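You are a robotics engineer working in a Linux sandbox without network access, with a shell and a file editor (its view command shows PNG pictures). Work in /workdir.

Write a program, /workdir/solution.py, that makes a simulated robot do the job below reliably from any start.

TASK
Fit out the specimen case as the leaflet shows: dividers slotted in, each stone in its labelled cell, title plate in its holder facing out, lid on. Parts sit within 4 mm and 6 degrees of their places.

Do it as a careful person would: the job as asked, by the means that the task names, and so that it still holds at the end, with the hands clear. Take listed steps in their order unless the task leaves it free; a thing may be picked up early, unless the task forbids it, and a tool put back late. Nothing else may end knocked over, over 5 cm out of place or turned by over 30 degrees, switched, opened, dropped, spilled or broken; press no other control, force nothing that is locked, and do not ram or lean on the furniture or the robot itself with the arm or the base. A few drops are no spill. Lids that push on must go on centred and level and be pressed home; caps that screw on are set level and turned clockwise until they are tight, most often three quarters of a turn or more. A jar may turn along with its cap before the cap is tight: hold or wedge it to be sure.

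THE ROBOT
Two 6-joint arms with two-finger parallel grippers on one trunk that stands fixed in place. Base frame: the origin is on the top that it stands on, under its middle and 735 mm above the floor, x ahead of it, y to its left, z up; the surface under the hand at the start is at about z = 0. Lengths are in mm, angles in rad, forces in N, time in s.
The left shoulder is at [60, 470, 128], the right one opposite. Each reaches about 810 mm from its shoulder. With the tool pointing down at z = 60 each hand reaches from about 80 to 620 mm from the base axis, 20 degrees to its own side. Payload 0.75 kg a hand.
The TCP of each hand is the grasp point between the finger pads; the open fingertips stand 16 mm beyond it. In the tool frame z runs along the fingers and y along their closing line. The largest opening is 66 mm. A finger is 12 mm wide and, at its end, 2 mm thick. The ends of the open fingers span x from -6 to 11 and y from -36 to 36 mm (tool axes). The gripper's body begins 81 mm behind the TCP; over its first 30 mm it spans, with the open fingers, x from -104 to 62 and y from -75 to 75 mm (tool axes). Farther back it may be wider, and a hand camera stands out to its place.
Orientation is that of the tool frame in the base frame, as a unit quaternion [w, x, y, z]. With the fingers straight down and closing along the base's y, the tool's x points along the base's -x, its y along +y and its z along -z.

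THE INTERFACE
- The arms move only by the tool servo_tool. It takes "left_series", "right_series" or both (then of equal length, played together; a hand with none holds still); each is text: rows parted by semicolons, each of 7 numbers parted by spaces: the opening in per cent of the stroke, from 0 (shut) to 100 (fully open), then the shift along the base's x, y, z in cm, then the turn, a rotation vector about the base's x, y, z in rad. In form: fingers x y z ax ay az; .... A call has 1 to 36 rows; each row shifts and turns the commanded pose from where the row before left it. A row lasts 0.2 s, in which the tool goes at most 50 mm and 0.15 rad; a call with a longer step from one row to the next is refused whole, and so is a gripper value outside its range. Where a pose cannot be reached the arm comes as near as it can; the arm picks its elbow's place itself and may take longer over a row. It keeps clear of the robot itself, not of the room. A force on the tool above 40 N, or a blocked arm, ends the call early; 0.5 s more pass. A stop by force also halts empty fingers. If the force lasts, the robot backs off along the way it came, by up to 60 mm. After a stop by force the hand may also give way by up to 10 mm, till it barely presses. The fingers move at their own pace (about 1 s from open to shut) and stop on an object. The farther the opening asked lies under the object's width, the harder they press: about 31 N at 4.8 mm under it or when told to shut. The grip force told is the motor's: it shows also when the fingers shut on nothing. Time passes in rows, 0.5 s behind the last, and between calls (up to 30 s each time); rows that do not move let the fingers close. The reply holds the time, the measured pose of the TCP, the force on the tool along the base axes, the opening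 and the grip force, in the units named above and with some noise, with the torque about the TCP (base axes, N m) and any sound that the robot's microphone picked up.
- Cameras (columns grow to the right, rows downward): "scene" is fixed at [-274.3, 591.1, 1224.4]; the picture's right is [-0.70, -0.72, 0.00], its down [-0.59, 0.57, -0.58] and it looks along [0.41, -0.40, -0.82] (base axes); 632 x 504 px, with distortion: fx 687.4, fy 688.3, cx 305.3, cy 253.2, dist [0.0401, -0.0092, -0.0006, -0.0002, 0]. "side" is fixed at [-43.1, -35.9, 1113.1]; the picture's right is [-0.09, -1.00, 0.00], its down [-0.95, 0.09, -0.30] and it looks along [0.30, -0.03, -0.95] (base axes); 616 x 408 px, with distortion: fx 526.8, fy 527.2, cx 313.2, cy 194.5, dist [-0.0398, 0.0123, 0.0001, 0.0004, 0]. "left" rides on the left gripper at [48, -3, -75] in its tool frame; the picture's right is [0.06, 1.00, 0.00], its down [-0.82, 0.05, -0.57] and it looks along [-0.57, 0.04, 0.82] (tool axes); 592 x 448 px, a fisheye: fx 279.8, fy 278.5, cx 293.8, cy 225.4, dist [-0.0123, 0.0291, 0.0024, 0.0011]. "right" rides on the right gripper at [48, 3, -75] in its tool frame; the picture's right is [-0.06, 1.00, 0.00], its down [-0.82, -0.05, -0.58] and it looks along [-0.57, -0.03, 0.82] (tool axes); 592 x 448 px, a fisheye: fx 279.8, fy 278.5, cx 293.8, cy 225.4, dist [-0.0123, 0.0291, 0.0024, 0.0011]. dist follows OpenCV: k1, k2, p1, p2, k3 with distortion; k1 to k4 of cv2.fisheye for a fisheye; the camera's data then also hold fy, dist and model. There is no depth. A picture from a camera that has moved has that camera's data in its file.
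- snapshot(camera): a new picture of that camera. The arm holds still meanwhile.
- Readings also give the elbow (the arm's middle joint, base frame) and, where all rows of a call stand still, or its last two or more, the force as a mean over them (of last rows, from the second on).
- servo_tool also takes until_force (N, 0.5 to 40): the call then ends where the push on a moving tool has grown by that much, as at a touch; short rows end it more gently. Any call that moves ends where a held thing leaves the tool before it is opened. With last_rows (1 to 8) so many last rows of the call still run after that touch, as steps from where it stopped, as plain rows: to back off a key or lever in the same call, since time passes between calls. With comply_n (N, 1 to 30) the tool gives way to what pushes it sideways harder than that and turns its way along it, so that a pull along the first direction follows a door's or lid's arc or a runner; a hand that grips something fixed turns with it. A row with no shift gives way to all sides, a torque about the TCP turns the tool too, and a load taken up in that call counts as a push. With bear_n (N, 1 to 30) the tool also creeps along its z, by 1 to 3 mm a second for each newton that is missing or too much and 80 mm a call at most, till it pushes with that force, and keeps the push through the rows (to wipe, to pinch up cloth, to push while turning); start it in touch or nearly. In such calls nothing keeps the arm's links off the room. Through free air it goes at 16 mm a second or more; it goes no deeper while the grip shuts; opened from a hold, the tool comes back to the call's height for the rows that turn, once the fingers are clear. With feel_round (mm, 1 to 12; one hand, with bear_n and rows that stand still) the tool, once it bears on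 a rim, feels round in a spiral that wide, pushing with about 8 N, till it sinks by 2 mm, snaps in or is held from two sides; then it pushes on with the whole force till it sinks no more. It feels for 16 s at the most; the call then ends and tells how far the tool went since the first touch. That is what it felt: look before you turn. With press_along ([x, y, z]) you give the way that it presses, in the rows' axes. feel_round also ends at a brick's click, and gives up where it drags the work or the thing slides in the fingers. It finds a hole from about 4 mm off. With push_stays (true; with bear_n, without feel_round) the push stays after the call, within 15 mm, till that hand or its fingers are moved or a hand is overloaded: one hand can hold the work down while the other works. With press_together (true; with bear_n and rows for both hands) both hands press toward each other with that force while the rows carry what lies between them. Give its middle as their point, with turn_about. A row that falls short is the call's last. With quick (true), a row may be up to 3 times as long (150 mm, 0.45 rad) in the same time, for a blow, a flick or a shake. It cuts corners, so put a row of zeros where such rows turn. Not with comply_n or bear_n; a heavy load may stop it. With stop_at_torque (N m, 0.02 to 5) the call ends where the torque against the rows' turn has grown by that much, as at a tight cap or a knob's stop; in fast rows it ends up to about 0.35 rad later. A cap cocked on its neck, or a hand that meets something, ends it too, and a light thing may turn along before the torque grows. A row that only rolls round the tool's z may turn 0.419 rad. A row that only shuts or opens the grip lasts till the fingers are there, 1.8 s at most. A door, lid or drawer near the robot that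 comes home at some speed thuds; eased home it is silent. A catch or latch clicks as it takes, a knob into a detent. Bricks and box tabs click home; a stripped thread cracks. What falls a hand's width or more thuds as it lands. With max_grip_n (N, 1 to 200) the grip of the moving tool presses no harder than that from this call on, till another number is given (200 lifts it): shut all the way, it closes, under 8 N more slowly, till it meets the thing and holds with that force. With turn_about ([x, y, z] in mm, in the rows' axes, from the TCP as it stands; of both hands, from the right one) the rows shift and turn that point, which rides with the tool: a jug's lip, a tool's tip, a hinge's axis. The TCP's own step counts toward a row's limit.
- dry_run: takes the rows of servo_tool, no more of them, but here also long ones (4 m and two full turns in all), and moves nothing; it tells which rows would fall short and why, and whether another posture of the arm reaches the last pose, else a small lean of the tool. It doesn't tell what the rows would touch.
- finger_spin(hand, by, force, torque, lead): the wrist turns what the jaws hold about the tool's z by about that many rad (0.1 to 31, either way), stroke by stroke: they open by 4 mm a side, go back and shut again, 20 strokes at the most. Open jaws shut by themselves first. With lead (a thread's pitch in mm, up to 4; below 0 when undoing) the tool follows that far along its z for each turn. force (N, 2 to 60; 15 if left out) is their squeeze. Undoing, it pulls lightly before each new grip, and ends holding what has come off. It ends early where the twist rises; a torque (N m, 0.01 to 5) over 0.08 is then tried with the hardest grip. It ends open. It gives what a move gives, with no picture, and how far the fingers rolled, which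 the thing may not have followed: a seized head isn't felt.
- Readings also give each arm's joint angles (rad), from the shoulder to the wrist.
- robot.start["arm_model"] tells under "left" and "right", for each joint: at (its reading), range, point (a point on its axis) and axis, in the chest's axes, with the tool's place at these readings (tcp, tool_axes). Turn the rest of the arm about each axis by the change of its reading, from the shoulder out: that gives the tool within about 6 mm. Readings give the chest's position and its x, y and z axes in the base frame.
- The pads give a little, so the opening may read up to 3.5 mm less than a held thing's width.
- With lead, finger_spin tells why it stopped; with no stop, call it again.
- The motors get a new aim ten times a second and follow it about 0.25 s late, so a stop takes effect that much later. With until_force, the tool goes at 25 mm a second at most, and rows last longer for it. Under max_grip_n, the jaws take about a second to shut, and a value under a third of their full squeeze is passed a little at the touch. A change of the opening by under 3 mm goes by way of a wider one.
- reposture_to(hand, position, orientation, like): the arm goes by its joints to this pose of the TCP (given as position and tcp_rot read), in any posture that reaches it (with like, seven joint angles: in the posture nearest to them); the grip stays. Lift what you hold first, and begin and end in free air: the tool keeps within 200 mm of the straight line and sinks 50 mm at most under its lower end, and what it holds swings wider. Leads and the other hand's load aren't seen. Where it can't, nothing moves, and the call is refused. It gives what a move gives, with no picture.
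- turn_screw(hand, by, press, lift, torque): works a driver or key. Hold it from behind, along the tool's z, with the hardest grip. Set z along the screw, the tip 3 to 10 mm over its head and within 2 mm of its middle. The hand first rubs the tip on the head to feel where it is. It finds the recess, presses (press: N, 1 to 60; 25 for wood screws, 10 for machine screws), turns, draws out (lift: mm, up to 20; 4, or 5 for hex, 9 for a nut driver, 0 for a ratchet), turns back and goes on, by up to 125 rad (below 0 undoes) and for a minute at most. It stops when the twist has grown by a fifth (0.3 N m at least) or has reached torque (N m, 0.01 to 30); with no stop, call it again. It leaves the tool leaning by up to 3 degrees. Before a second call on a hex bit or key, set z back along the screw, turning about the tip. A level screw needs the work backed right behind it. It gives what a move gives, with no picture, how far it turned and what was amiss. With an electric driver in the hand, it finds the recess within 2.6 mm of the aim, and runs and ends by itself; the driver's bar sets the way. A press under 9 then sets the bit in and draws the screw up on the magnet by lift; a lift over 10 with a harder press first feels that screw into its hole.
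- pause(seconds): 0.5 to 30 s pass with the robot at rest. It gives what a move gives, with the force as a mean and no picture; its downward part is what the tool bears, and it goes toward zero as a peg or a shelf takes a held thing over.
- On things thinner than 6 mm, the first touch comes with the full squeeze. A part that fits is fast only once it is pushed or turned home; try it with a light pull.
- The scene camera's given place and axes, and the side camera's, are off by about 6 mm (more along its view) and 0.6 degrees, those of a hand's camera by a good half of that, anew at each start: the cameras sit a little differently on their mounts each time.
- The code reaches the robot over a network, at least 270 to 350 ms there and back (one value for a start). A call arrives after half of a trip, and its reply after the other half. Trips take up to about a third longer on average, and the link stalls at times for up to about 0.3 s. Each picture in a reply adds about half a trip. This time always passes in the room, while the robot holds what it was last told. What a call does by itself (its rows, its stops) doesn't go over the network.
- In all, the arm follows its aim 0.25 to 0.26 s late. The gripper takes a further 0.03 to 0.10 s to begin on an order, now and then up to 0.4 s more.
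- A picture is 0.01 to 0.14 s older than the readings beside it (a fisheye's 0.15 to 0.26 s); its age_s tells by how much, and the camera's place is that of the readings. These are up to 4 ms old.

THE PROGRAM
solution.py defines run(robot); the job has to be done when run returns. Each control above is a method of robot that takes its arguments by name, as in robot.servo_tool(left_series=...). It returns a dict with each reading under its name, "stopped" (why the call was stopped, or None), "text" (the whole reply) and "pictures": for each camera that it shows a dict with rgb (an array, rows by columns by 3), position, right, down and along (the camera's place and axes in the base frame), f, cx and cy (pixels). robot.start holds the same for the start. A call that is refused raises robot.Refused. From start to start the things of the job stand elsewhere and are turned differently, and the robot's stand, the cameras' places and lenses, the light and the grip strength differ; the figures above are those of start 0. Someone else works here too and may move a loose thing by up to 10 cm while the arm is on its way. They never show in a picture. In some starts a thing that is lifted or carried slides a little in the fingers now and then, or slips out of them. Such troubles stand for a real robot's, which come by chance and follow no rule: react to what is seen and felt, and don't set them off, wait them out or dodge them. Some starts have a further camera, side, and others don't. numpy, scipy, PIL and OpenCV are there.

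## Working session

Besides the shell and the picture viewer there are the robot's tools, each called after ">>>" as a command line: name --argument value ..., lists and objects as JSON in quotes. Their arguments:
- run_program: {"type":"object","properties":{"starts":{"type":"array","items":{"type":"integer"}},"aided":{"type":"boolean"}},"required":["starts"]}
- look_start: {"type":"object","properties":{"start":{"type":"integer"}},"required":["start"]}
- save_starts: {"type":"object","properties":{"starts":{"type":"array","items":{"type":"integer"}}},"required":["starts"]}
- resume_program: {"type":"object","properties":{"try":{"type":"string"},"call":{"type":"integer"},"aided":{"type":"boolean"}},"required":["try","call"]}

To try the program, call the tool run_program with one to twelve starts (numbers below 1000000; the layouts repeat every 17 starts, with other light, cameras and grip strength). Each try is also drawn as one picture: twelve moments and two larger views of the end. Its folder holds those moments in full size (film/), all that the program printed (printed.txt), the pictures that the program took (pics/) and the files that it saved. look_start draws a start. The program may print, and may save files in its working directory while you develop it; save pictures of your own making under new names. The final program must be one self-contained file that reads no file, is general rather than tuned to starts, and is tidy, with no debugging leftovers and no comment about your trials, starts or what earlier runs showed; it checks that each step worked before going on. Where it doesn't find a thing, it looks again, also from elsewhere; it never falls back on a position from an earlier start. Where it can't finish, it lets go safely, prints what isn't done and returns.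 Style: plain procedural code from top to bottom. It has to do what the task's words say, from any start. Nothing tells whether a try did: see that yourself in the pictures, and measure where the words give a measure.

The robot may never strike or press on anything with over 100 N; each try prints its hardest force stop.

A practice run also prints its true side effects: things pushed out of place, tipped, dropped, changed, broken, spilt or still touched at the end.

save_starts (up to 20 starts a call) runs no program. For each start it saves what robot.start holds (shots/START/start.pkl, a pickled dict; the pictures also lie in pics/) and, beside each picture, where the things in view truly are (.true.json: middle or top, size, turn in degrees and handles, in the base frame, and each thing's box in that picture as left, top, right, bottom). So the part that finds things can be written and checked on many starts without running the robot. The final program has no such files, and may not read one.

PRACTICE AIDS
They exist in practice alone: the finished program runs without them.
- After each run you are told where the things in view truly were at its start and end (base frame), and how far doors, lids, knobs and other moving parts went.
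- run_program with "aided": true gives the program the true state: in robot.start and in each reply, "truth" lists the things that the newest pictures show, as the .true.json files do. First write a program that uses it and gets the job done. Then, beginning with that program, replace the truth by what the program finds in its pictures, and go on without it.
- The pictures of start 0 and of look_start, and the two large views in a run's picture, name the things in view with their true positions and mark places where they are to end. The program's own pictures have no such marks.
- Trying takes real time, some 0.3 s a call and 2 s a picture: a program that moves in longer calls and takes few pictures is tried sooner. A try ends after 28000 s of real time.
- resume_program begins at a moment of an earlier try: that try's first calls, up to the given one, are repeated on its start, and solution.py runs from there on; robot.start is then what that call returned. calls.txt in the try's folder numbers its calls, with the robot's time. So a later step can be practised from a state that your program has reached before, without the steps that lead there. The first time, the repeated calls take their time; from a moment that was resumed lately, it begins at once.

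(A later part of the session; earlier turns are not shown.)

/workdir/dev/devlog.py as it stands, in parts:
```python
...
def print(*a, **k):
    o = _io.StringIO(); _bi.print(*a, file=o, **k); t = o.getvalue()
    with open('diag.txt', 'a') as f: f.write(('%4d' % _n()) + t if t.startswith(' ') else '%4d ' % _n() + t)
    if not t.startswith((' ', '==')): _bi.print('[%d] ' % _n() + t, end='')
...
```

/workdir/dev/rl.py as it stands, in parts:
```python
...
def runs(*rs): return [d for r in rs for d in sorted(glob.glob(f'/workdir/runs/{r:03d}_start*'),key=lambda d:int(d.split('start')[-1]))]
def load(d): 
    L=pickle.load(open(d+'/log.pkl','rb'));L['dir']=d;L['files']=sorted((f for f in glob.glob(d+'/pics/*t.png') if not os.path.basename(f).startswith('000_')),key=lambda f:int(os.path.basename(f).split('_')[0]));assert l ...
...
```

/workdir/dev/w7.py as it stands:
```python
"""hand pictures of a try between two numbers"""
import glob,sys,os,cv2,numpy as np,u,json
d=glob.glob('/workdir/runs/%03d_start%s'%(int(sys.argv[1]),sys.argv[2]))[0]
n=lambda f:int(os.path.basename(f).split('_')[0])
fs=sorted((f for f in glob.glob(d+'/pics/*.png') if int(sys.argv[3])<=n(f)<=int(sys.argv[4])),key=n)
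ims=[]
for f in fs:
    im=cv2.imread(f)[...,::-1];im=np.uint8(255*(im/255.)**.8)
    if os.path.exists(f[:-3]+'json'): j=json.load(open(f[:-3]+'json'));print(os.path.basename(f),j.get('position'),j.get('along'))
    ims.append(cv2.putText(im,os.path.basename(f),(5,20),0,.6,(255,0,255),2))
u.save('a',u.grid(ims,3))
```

View /workdir/v/b.png

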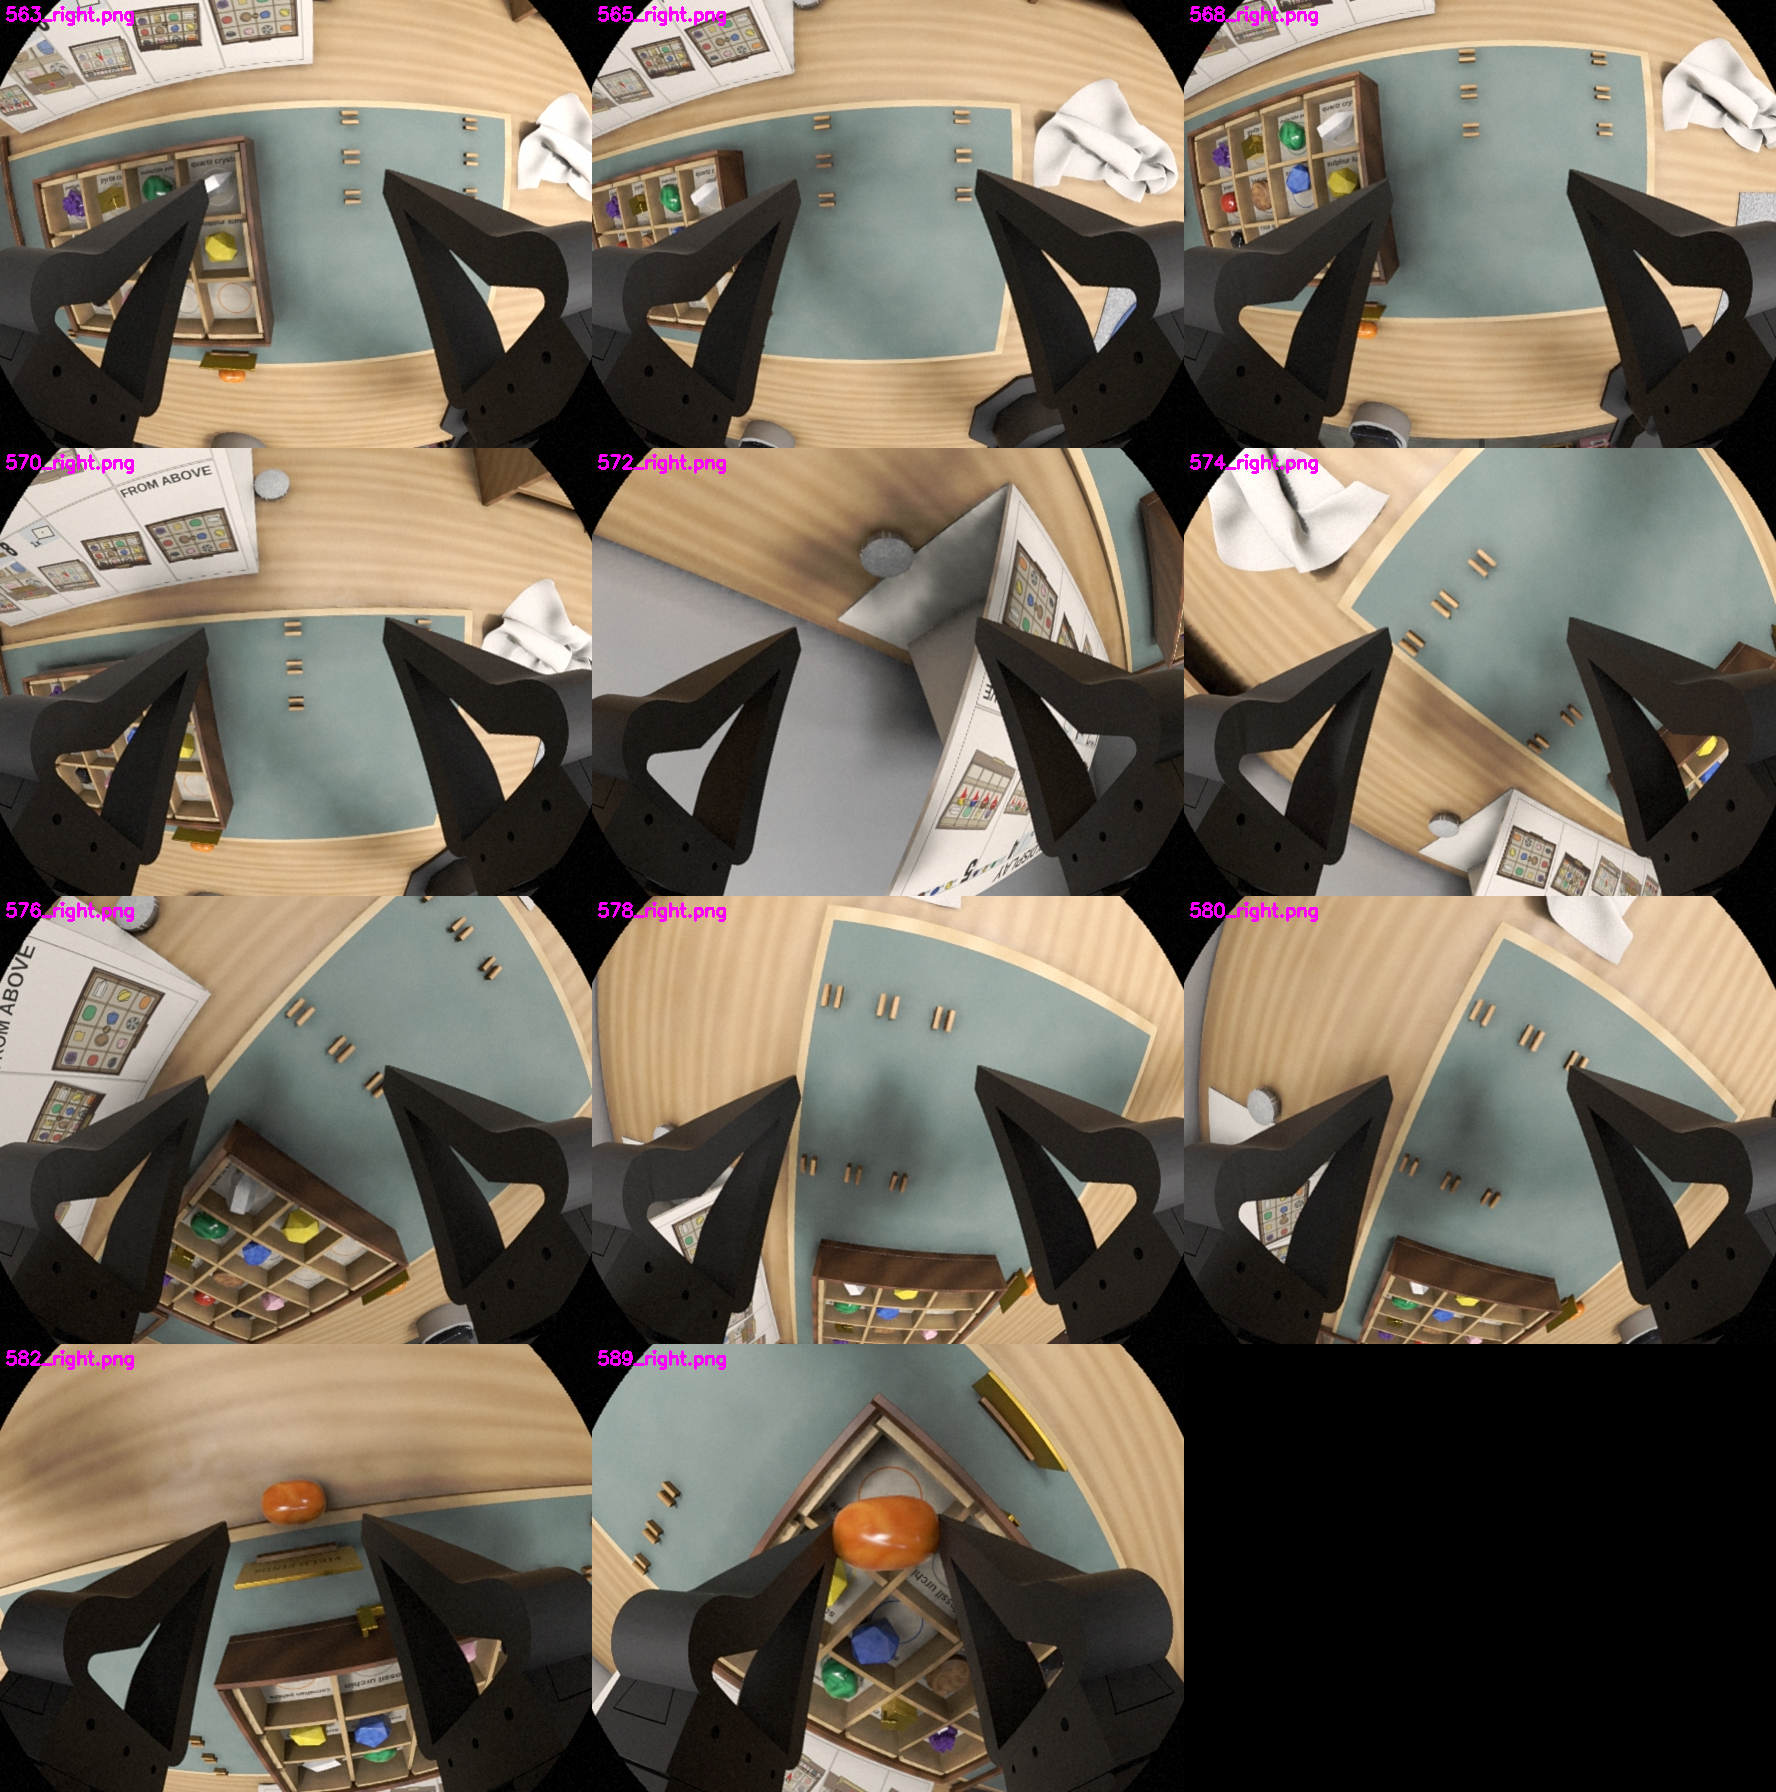

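View /workdir/v/c.png

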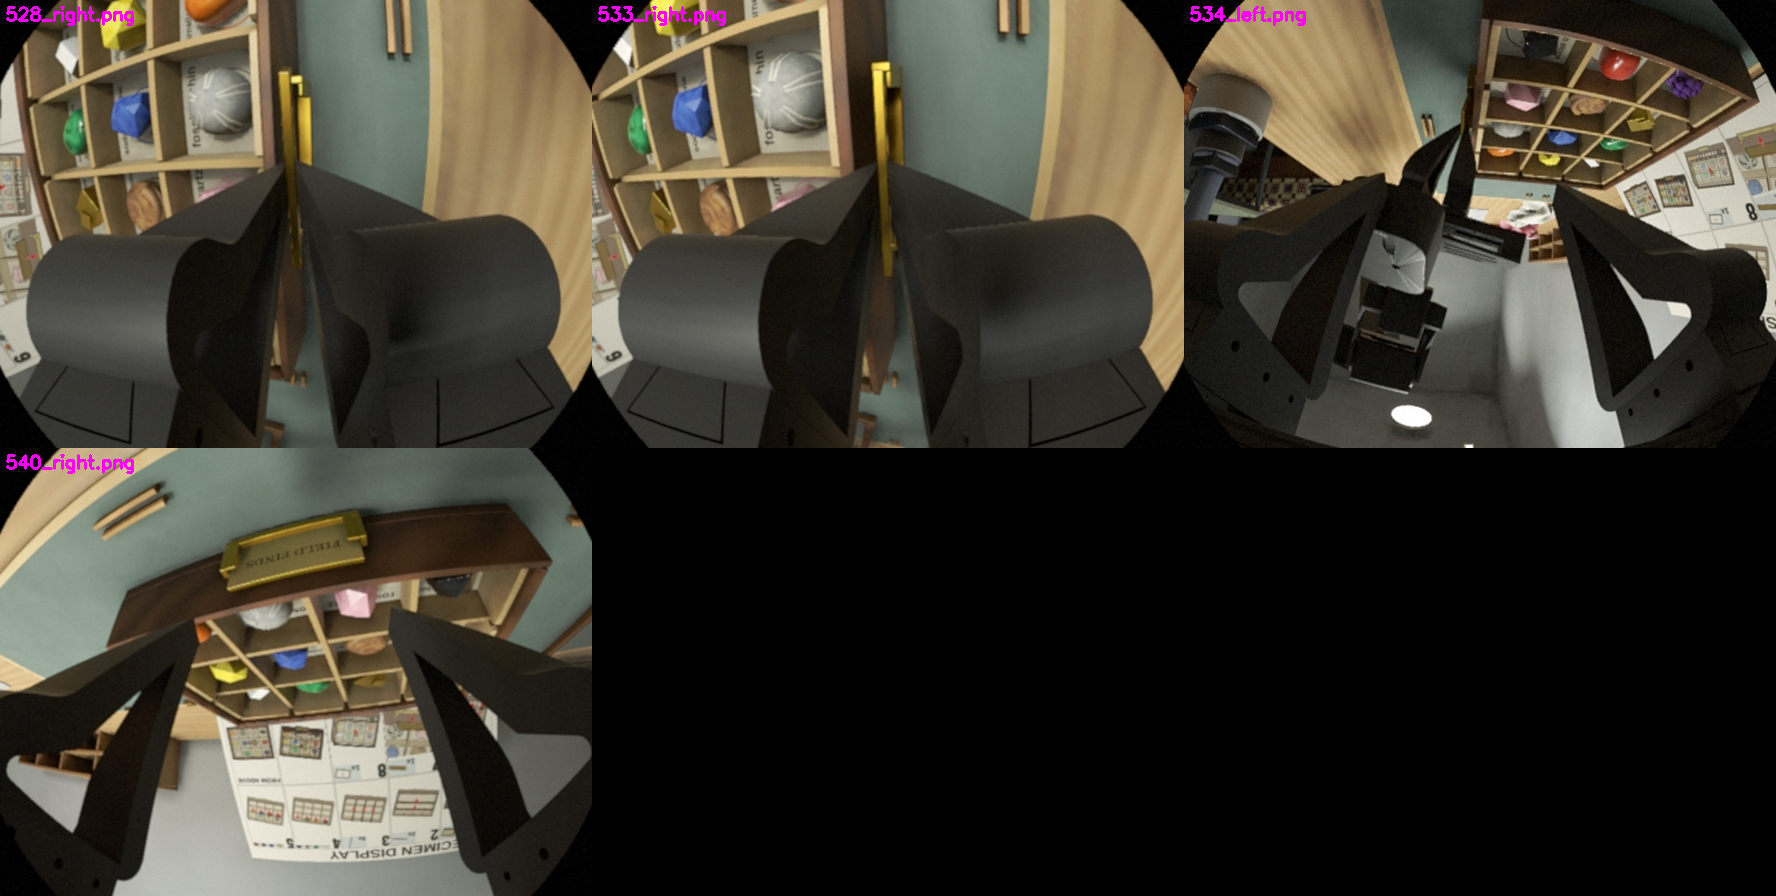

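```bash
cd /workdir; for r in 020 021 027 030; do echo run $r; cat runs/${r}_start*/printed.txt 2>/dev/null | sed 's/^[^:]*: //' | sed -E 's/the (first|second|third) //' | sort | uniq -c | sort -rn | head -12; done; ls runs/030_start237/film; ls runs/030_start237/pics/*.png | xargs -n1 basename | sort -n | sed -n '50,85p' | tr '\n' ' '
```

```text
run 020
      1 the quartz crystal has slipped out of the fingers
      1 [88] near edge [('quartz crystal', 4), ('carnelian', 25), ('sulphur', 37), ('jasper', 45)]
      1 [88] near edge [('quartz crystal', 3), ('carnelian', 26), ('sulphur', 39), ('jasper', 45)]
      1 [88] near edge [('quartz crystal', 3), ('carnelian', 25), ('sulphur', 37), ('jasper', 45)]
      1 [86] near edge [('quartz crystal', 7), ('pyrite', 13), ('carnelian', 31), ('fossil urchin', 33)]
      1 [86] near edge [('quartz crystal', 3), ('carnelian', 25), ('sulphur', 37), ('jasper', 46)]
      1 [86] near edge [('pyrite', 2), ('ammonite', 5), ('sulphur', 27), ('amethyst', 31)]
      1 [86] near edge [('carnelian', 2), ('amethyst', 18), ('sulphur', 26), ('quartz crystal', 33)]
run 021
     10 The case is fitted out and closed.
      4 long divider does not go into its slots
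      3 short divider does not go into its slots
      2 the title plate does not go into its holder
      1 the title plate is not seen in its place
      1 the quartz crystal is not seen in its place
      1 the malachite has slipped out of the fingers
      1 the jasper is not where it was
      1 the jasper has slipped out of the fingers
      1 the fingers did not close on the pyrite
      1 the ammonite is not where it was
run 027
     48 the left arm cannot reach that far
     19 no hand can get hold of the title plate
      8 long divider does not go into its slots
      8 The case is fitted out and closed.
      3 the amethyst has slipped out of the fingers
      1 title plate
      1 the title plate is not seen in its place
      1 the sodalite is not where it was
      1 the pyrite has slipped out of the fingers
      1 the jasper has slipped out of the fingers
      1 the fossil urchin has slipped out of the fingers
      1 the fingers did not close on the quartz crystal
run 030
     19 no hand can get hold of the fossil urchin
      9 The case is fitted out and closed.
      4 long divider does not go into its slots
      2 short divider does not go into its slots
      1 the sodalite has slipped out of the fingers
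      1 the quartz crystal is not where it was
      1 the obsidian has slipped out of the fingers
      1 the malachite has slipped out of the fingers
      1 the lid does not go in between the walls
      1 the fossil urchin has slipped out of the fingers
      1 the fingers did not close on the jasper
      1 the amethyst is not where it was
00_0s.png
01_50s.png
02_97s.png
03_150s.png
04_226s.png
05_324s.png
06_500s.png
07_693s.png
08_956s.png
09_1122s.png
10_1316s.png
11_1525s.png
125_left.png 129_right.png 131_right.png 133_right.png 135_right.png 138_right.png 140_right.png 142_right.png 145_right.png 147_right.png 149_right.png 153_left.png 155_left.png 157_left.png 160_left.png 162_left.png 164_left.png 166_left.png 168_left.png 174_right.png 176_right.png 178_right.png 181_right.png 183_right.png 185_right.png 187_right.png 189_right.png 192_right.png 194_right.png 196_right.png 198_right.png 200_right.png 202_left.png 205_left.png 211_left.png 214_right.png 
```

View /workdir/runs/030_start237/film.png

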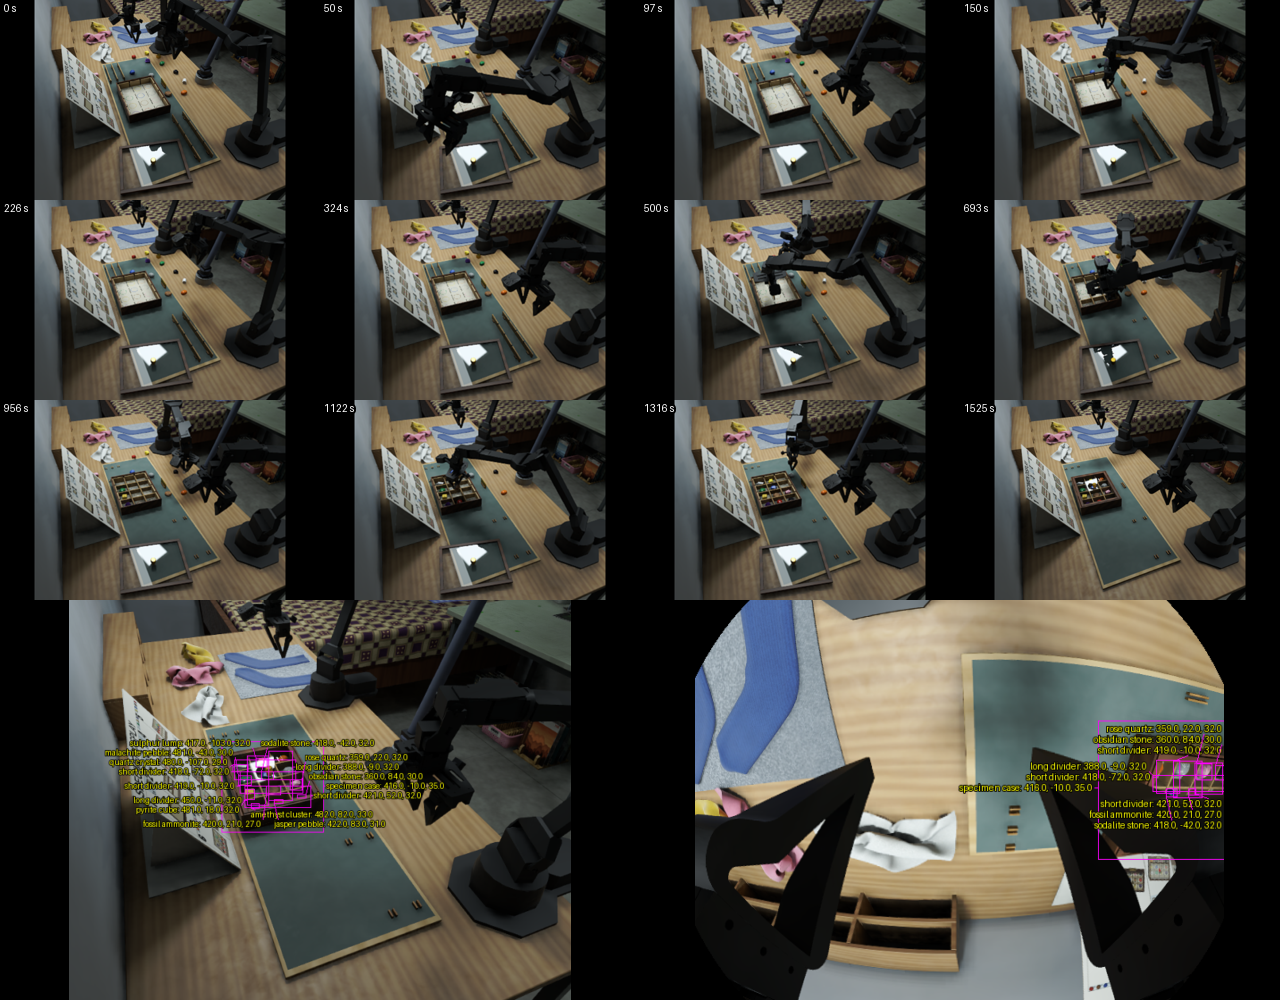

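```bash
cd /workdir/dev; awk '$2>95 && $2<152' ../runs/030_start237/calls.txt | sed -n '1p;$p'; python w7.py 30 237 52 92 | head -30
```

```text
37 96.2 s servo_tool
59 150.7 s snapshot
052_right.png [420.3, -558.7, 319.3] [0.0356, 0.4811, -0.8759]
055_right.png [620.3, -480.8, 320.0] [-0.3976, 0.2709, -0.8766]
059_left.png [380.5, 84.0, 288.8] [-0.1381, 0.3705, -0.9185]
062_left.png [316.7, -25.0, 173.3] [0.4137, 0.7897, -0.453]
064_left.png [256.1, 117.0, 173.2] [0.8658, -0.2033, -0.4572]
067_left.png [335.0, 164.0, 273.2] [0.3647, -0.5729, -0.734]
069_left.png [348.3, 207.5, 173.4] [0.263, -0.8497, -0.457]
072_left.png [347.4, 51.8, 285.8] [-0.139, -0.1798, -0.9738]
074_left.png [350.4, 101.2, 214.6] [-0.2083, 0.0856, -0.9743]
077_left.png [409.9, 67.6, 217.3] [-0.4912, 0.2442, -0.8361]
084_right.png [354.6, 9.3, 214.8] [-0.1843, -0.1307, -0.9741]
086_right.png [330.1, 31.7, 287.2] [-0.2238, 0.0425, -0.9737]
089_right.png [352.3, -63.5, 190.8] [0.2391, 0.7645, -0.5986]
091_right.png [293.0, -117.3, 225.9] [0.4759, 0.7572, -0.4473]
```

View /workdir/v/a.png

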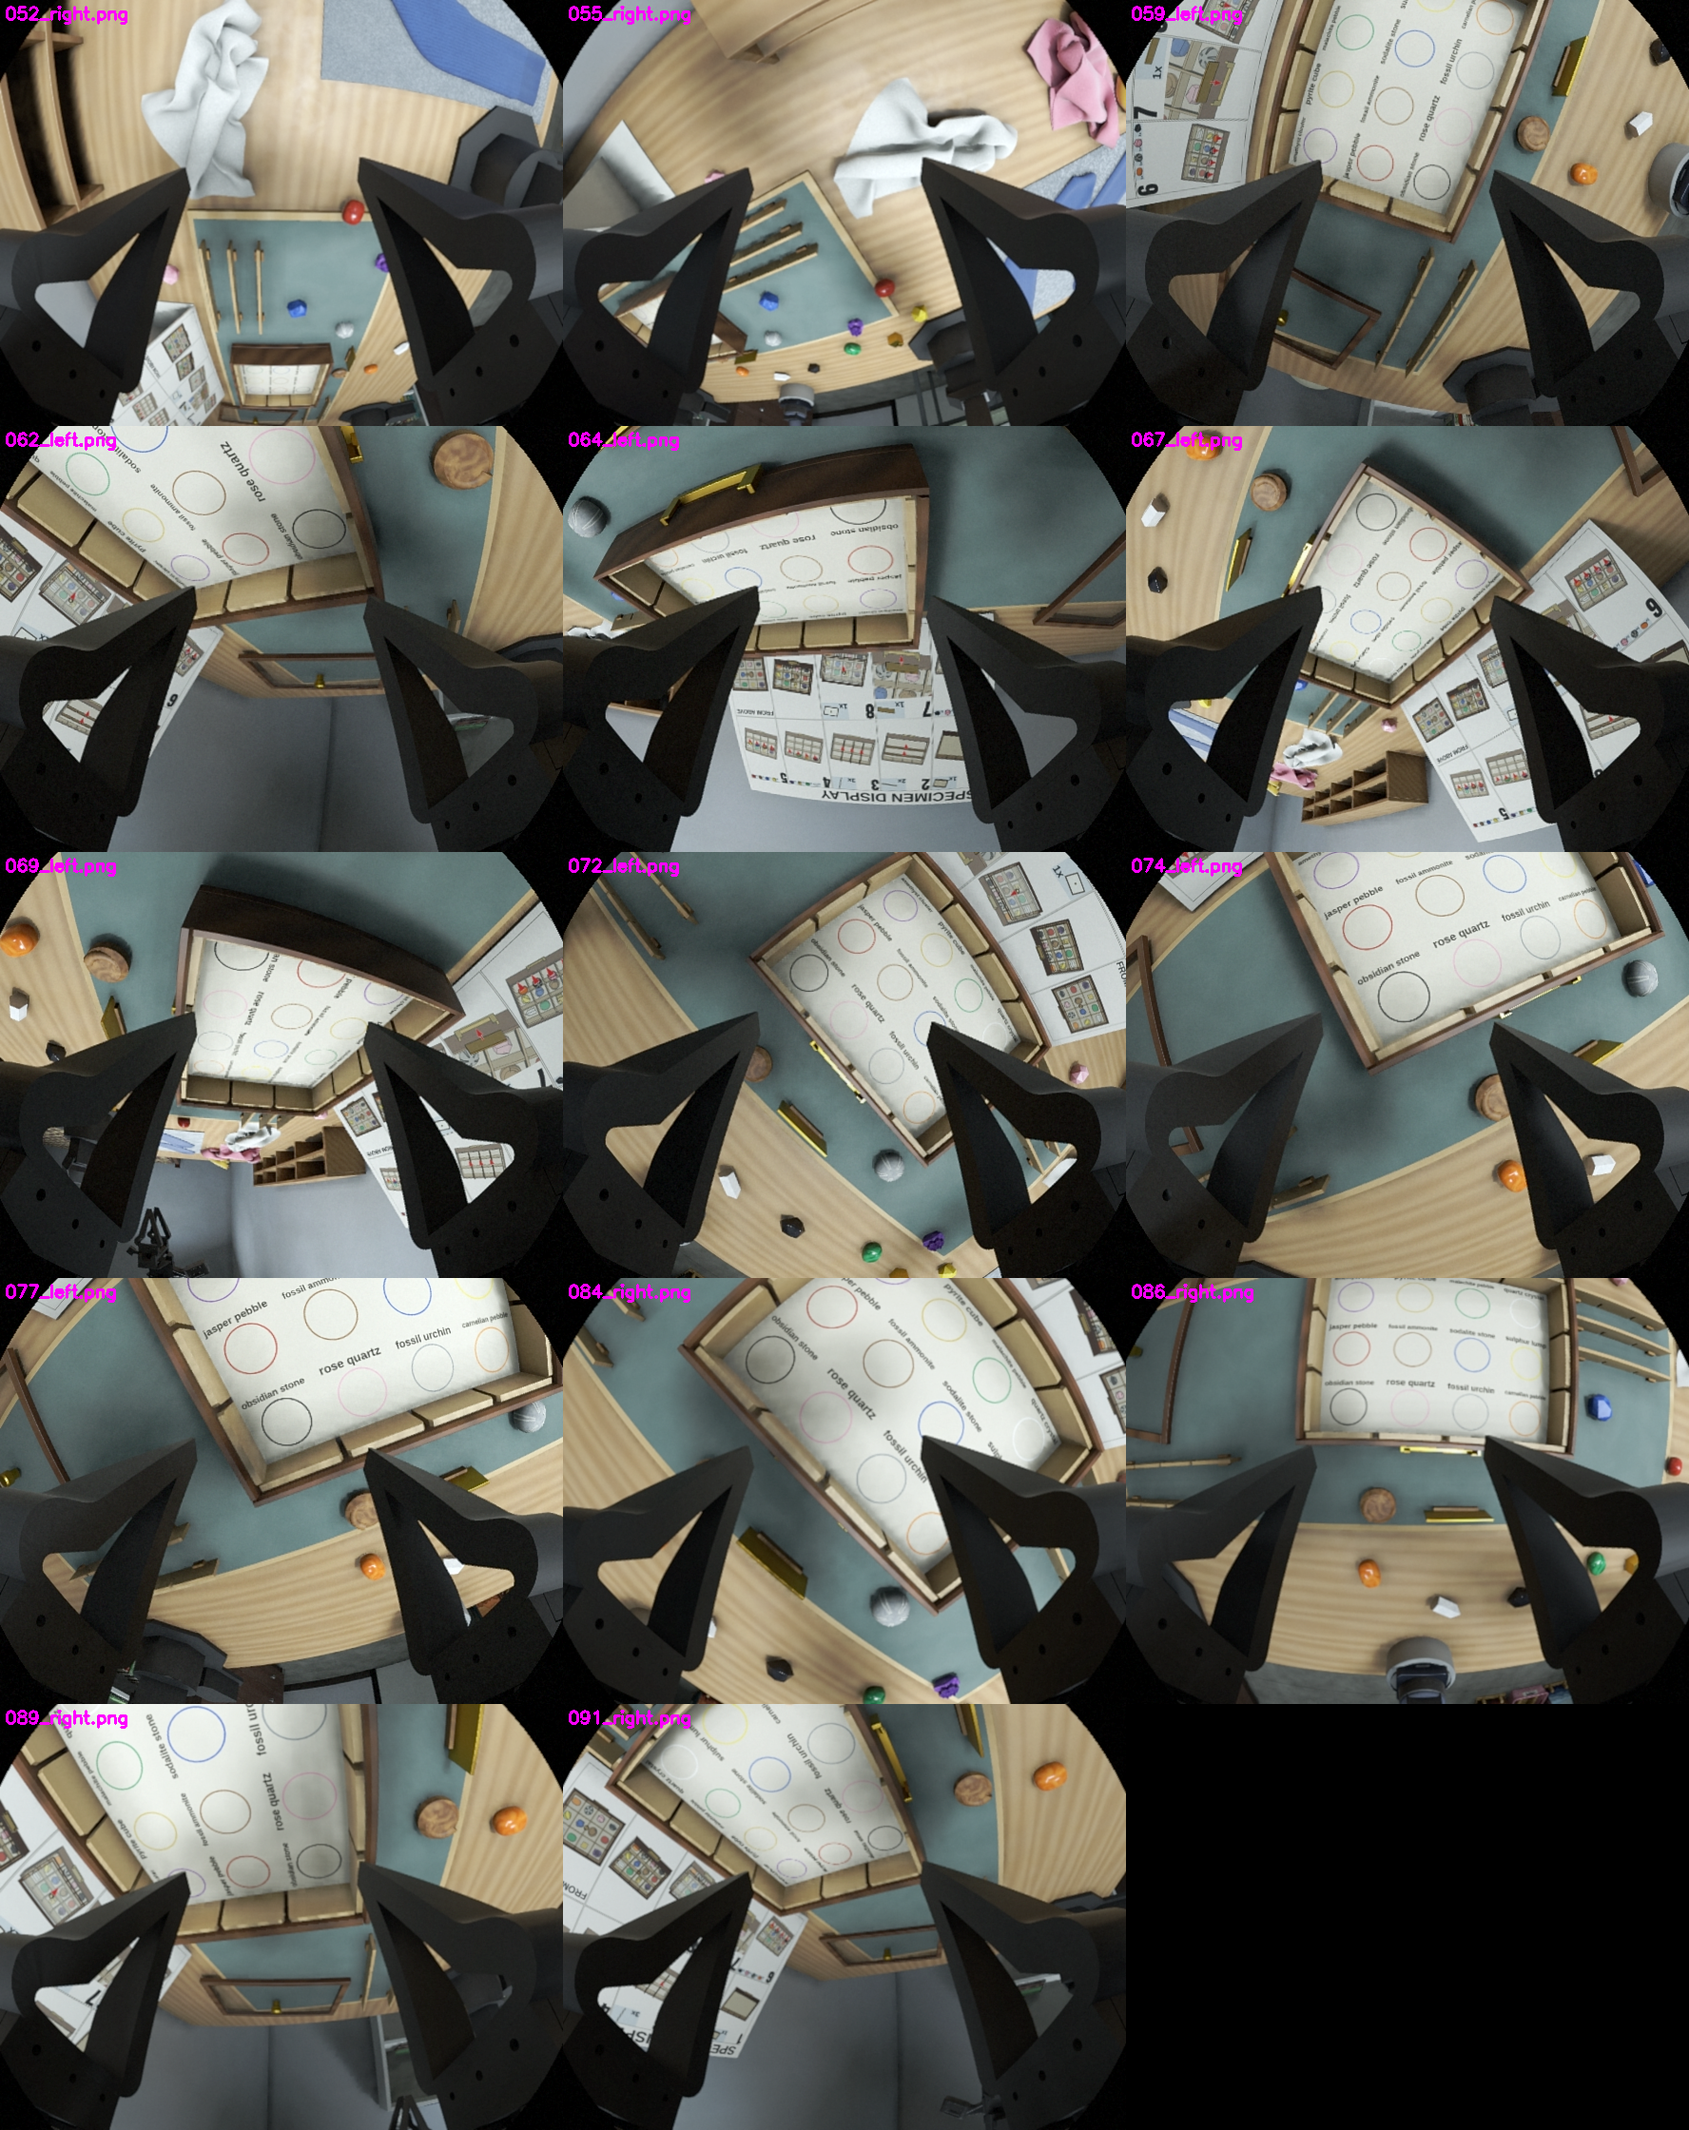

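```bash
cd /workdir; sed -n '/^def run/,$p' solution.py; sed -n '/^def cut_out/,/^def refit/p' solution.py; sed -n '/^def outline_in_case/,/^def /p' solution.py | head -40; cd dev; python - <<'E'
from rl import *
for r in (17,18,19,20):
    L=load(runs(r)[0]);print(r,'truth' in L['start'],'truth' in L['calls'][-1][2])
E
ls ../runs/030_start236
```

```text
def run(robot):
    begin(robot)
    undone, failures = [name for step in STEPS for name in step], 0
    try:
        explore()
        for step in STEPS:
            # What has failed gets a second turn, once the others are out of the way.
            for name in [*step, *step]:
                if name not in undone or failures > MOST_FAILURES:
                    continue
                if put_in_place(name):
                    undone.remove(name)
                else:
                    failures += 1
    except Trouble as trouble:
        print(f'The job cannot be begun: {trouble}')
    for hand in (*HANDS, *HANDS):
        with contextlib.suppress(Trouble):
            rise(hand)
            rest(hand)
    print('Not in place: ' + ', '.join(undone) if undone else 'The case is fitted out and closed.')
def cut_out(name, shot):
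    """Part a stone's own colours from those round it: its middle and its widths."""
    (long, wide, _), middle = STONES[name][0], things[name]['pose'][:3, 3]
    points = plan_points(shift(*middle), (64, 64), 0.5)
    away = length(points - middle)
    view = cv2.GaussianBlur(tones(shot, shift(*middle), (64, 64), 0.5)[0], (0, 0), 1)
    image = np.uint8((128 + (view - view[away < 8].mean(axis=0)) * (220, 180, 75)).clip(0, 255))
    mask = np.uint8(np.select([away < wide / 2 - 4, away < wide / 2, away < long / 2 + 5],
                              [cv2.GC_FGD, cv2.GC_PR_FGD, cv2.GC_PR_BGD], cv2.GC_BGD))
    cv2.grabCut(image, mask, None, None, None, 3, cv2.GC_INIT_WITH_MASK)
    inside = np.float32(points[cv2.morphologyEx(mask & 1, cv2.MORPH_OPEN, np.ones((5, 5))) > 0, :2])
    centre = (inside.mean(axis=0) + cv2.minEnclosingCircle(inside)[0]) / 2
    widths = widths_of(inside)
    return {'middle': np.r_[centre, middle[2]],
            'widths': np.minimum(widths - widths.min() + wide - 1, long + 1)}


def mismatch(name, outline):
    """How unlike a traced outline is to the named stone."""
    size, tone, variation = STONES[name]
    blur = 2.0 + 6 * (1 - outline['near'])
    misses = np.r_[(outline['tone'] - tone) / variation,
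                   (outline['widths'].max() - size[0]) / (1.5 * blur),
                   (outline['widths'].min() - size[1]) / blur]
    vagueness = np.log(np.divide(variation, (0.07, 0.1, 0.2))).sum() / 2
    doubt = 12 * max(1.1 - outline['closed'], 0) + np.interp(outline['free'], (0.5, 0.75), (3, 0))
    return 3 * np.log1p(misses ** 2 / 5).sum() + vagueness + doubt


def support_height(points):
    """The height of what lies under some points: the case's card, the mat or the table."""
    return np.select([footprint(things[name]['pose'], things[name]['shape']['boxes'], points, 0)
                      for name in ('case', 'mat')], [CARD_HEIGHT, MAT_TOP], 0)


def note_stone(name, outline):
    """Enter a stone among the things; its frame's y runs the way in which it is narrowest."""
    widths, height = outline['widths'], STONES[name][0][2]
    narrowest = widths.argmin()
    widths = np.roll(widths, -narrowest)
    middle, eye = outline['middle'], outline['eye']
    level = support_height(middle + grid((-7, 0, 7), (-7, 0, 7), [0])).mean() + height / 2
    middle = eye + (middle - eye) * (level - eye[2]) / (middle[2] - eye[2])
    shape = make_shape([(0, 0, 0, widths[12] / 2 - 1, widths[0] / 2 - 1, height / 2)])
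    things[name] = {'shape': shape, 'widths': widths,
                    'pose': shift(*middle) @ turn('z', narrowest * np.pi / 24 - np.pi / 2)}
    doubted.discard(name)


def stone_costs(names, seen):
    """The mismatch of each name with a stone's outlines; the clearer views count for more."""
    return np.average([[mismatch(name, outline) for name in names] for outline in seen], axis=0,
                      weights=[outline['near'] / length(outline['eye'] - outline['middle']) ** 3
                               for outline in seen])


def find_stones(names, shots, middle=TABLE_MIDDLE, size=TABLE_SIZE):
    """Share out the names among the stones that the pictures show and that have none yet."""
    avoid = [name for name in things if name not in (*names, *doubted, 'mat')]
    sightings = []
    for spot in stone_spots(shots, middle, size, avoid):
        views = [shot for shot in sorted(shots, key=lambda shot: -nearness(shot, spot))
                 if nearness(shot, spot) > 0.1 and in_view(shot, spot[None])[0]
                 and not hidden(camera_pose(shot)[:3, 3], spot[None], names)[0]]
        outlines = filter(None, (stone_outline(shot, spot) for shot in views))
        seen = list(itertools.islice(outlines, 3))
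        if not seen or any(length(seen[0]['middle'] - other[0]['middle']) < 18
                           for other in sightings):
            continue
        best, second = np.sort(stone_costs(STONES, seen))[:2]
        if best < 9 and (best > 4 or second < best + 4 or seen[0]['near'] < 0.5):
            spot = seen[0]['middle']
            with contextlib.suppress(Trouble):
                shot = look(nearest_hand(spot), spot, spot + (0, 0, 200), names)
                seen = [*filter(None, [stone_outline(shot, spot)]), *seen]
        if best < 9:
            sightings.append(seen)
    costs = np.full((len(names), len(sightings) + len(names)), 8.0)
    for column, seen in enumerate(sightings):
        costs[:, column] = stone_costs(names, seen)
    for row, column in zip(*linear_sum_assignment(costs)):
        if column < len(sightings):
            note_stone(names[row], sightings[column][0])


# --------------------------------------------------------------------------
# Knowing where everything is
# --------------------------------------------------------------------------

LONG_DIVIDERS = ('first long divider', 'second long divider')
SHORT_DIVIDERS = ('first short divider', 'second short divider', 'third short divider')
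DIVIDERS = LONG_DIVIDERS + SHORT_DIVIDERS
STRIPS = (*DIVIDERS, 'title plate')
FURNITURE = ('leaflet', 'shelf')
SHAPES = {'case': CASE, 'mat': MAT, 'leaflet': LEAFLET, 'shelf': SHELF, 'lid': LID,
          **dict.fromkeys(LONG_DIVIDERS, LONG_DIVIDER),
          **dict.fromkeys(SHORT_DIVIDERS, SHORT_DIVIDER), 'title plate': PLATE}
HALF_TURN = turn('z', np.pi)


def note(name, pose):
    """Enter where a part is; what sits in the case goes along with it."""
    things.setdefault(name, {'shape': SHAPES[name]})['pose'] = pose
    doubted.discard(name)
    for thing in things.values():
        if name == 'case' and 'seat' in thing:
            thing['pose'] = pose @ thing['seat']


def shape_of(name):
    return SHAPES.get(name) or things[name]['shape']


def half_size(name):
    return shape_of(name)['boxes'][0, 3:]


def foot_depth(name):
    """How far a thing reaches down from its frame."""
    return (shape_of(name)['boxes'][:, 5] - shape_of(name)['boxes'][:, 2]).max()


def roll_of(pose):
    """How far a strip has rolled about its length from standing upright."""
    return np.arctan2(pose[2, 1], pose[2, 2])


def note_rest(name):
    """Enter the blocks between which a strip stands."""
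    half_length, _, half_height = half_size(name)
    spans = [(-26, 26)] if name == 'title plate' else [
        (side * (half_length - 35), side * (half_length - 15)) for side in (-1, 1)]
    rests.append((things[name]['pose'] @ shift(z=-half_height),
                  np.array([box(span, (-14, 14), (0, 9.8)) for span in spans])))


def same_way(name, pose):
    """A pose, turned so that the part's ends have not changed places since it was last seen."""
    return pose @ HALF_TURN if pose[:3, 0] @ things[name]['pose'][:3, 0] < 0 else pose


def search_level(name, shots, middle=TABLE_MIDDLE, size=TABLE_SIZE):
    """The best pose for a part that stands level on the mat or on the table, and its quality."""
    shape = SHAPES[name]
    avoid = [other for other, thing in things.items() if other not in (name, *doubted)
             and (other != 'mat' or name == 'leaflet') and 'seat' not in thing]
    skip = [other for other in things if other not in avoid]
    spread = (3, 12, 0.5, 0.1, 1, 1) if name == 'leaflet' else (3, 2, 0.3, 0.1, 0.1, 1)
    best = np.eye(4), 0.0
    for level in [0] if name in ('mat', 'leaflet') else [MAT_TOP, 0]:
        poses = search(shape, shift(z=level + foot_depth(name)), shots, middle, size, avoid)
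        if name in things:
            poses = [same_way(name, pose) for pose in poses]
        if name == 'leaflet':
            # The search goes by its lower edge, which leaves open how far along that it stands.
            poses = [pose @ shift(y=along) for pose in poses[:5] for along in range(-100, 101, 25)]
        best = max(best, *(fit(shape, pose, best_views(shots, shape, pose, 4), spread, skip)
                           for pose in poses), key=lambda found: found[1])
        if best[1] > 0.68:
            break
    return best


def likelihood(name, pose, shots):
    """How well (0 to 1) a part could lie like this, and show in the pictures."""
    part = SHAPES[name]['boxes'][0]
    points = apply(pose, part[:3] + part[3:] * grid((-1, -0.5, 0, 0.5, 1), (-1, 1), (-1, 1)))
    if covered(points, filter(is_known, FURNITURE), 15).mean() > 0.3:
        return 0.0
    above = (points[:, 2] - support_height(points)).min()
    shown = np.mean([in_view(shot, points) for shot in shots])
    return (np.interp(above, (-6, -2, 3, 45, 55), (0, 1, 1, 0.85, 0)) * min(0.4 + shown, 1)
            * (0.9 if pose[2, 2] < -0.7 else 1))


def search_fallen(name, shots, middle=TABLE_MIDDLE, size=TABLE_SIZE):
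    """The best pose for a part that may lie any way up or across other things, and its quality."""
    shape, avoid = SHAPES[name], list(filter(is_known, FURNITURE))
    shots = [without(shot, filter(is_known, things)) for shot in shots]
    lies = [shift(z=level) @ turn('x', roll) for level in (12, 24, 38, 52, 64)
            for roll in ((0, np.pi / 2) if name in STRIPS else [0])]
    poses = [pose for lie in lies for pose in search(shape, lie, shots, middle, size, avoid)[:4]]
    spread = np.array([6, 5, 5, 15 if name in STRIPS else 5, 5, 5])
    for scale, keep, rolls in ((1, 10, (0, -0.7, 0.7)), (0.7, 5, (0, np.pi)), (0.3, 1, ())):
        found = []
        for pose in poses:
            views = best_views(shots, shape, pose, 4)
            pose, quality = fit(shape, pose, views, spread * scale, things)
            found.append((pose, quality * likelihood(name, pose, views)))
        found = sorted(found, key=lambda fitted: -fitted[1])[:keep]
        poses = [pose @ turn('x', roll * (name in STRIPS)) for pose, _ in found for roll in rolls]
    return found[0]


def find_part(name, shots, *region):
    """Enter a part if the pictures show it; one that has been handled may lie any way up."""
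    pose, quality = search_level(name, shots, *region)
    found = quality > (0.55 if name == 'leaflet' else 0.45)
    if name in things and name in (*STRIPS, 'lid'):
        # The edges of the case are easily taken for those of a part beside it.
        at_case = covered(apply(pose, SHAPES[name]['edges'][:, :3]), ['case'], 20)
        found = quality > 0.56 and at_case.mean() < 0.5
        fallen, fallen_quality = search_fallen(name, shots, *region)
        if fallen_quality > max(0.42, found * quality):
            pose, found = same_way(name, fallen), True
    if found:
        note(name, pose)


def find(name, shots, *region):
    if name not in STONES:
        return find_part(name, shots, *region)
    find_stones([name], shots, *region)
    for shot in shots:
        if name in doubted and (outline := outline_in_case(name, shot)):
            note_stone(name, outline)


def is_known(name):
    return name in things and name not in doubted


def find_again(name):
    """Look round the place where a thing was last seen, then over the whole table."""
    if name in things:
        middle, shots = np.r_[things[name]['pose'][:2, 3], 25], []
        for aside in ((0, 60, 0), (0, -60, 0), (-70, 0, 0), (60, 0, 0)):
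            with contextlib.suppress(Trouble):
                spot = middle + aside
                shots.append(look(nearest_hand(middle), spot, spot + (-40, 0, 270), things))
        if shots:
            find(name, shots, middle[:2], (480, 480))
    for height in (300, 350):
        if not is_known(name):
            find(name, [shot for hand in free_hands() for shot in survey(hand, height)])
    if not is_known(name):
        raise Lost(f'the {name} is nowhere to be seen')


def refit(name, pose, shots, spread, slides=(0,)):
def outline_in_case(name, shot):
    """Find a stone that lies in the case by its colour: its middle and its widths; or None."""
    size, tone, variation = STONES[name]
    frame, eye = things['case']['pose'] @ shift(z=0.7 * size[2]), camera_pose(shot)[:3, 3]
    view, valid = tones(shot, frame, (180, 240), 2)
    points = plan_points(frame, (180, 240), 2)
    on_card = eye + (points[valid] - eye) * (eye[2] - CARD_HEIGHT - 1) / (eye[2] - frame[2, 3])
    valid[valid] = ~hidden(eye, on_card, STONES)
    for other in STONES:
        if 'seat' in things.get(other, {}):
            valid &= length(points - things[other]['pose'][:3, 3]) > 26
    valid = cv2.erode(np.float32(valid), np.ones((3, 3)))
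    if valid.sum() < 100:
        return None
    view = cv2.GaussianBlur(view, (0, 0), 0.7)
    view[..., 2] -= np.percentile(view[valid > 0, 2], 60) - 0.35
    stony = np.exp(-0.5 * length((view - tone) / np.add(variation, (0, 0, 0.3))) ** 2)
    bare = np.exp(-0.5 * length((view[..., :2] - CARD_TINT) / (0.035, 0.06)) ** 2)
    likeness = valid * stony / (stony + bare + 0.01)
    score = cv2.GaussianBlur(likeness, (0, 0), 3.5) / cv2.GaussianBlur(valid, (0, 0), 3.5).clip(0.8)
    score += 0.2 * (length((points - things[name]['pose'][:3, 3])[..., :2]) < 22)
    if score.max() < 0.55:
        return None
    near = length(points - points[np.unravel_index(score.argmax(), score.shape)]) < 23
    weights, angles = likeness[near] ** 2, np.arange(24) * np.pi / 24
    long_axis = np.linalg.eigh(np.cov(points[near, :2].T, aweights=weights))[1][:, 1]
    angles -= np.arctan2(long_axis[1], long_axis[0])
    return {'middle': np.average(points[near], axis=0, weights=weights), 'eye': eye,
            'widths': np.hypot(size[0] * np.cos(angles), size[1] * np.sin(angles))}


def widths_of(points):
17 False False
18 False False
19 False False
20 False False
calls.txt
film
film.png
pics
printed.txt
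solution.py
```

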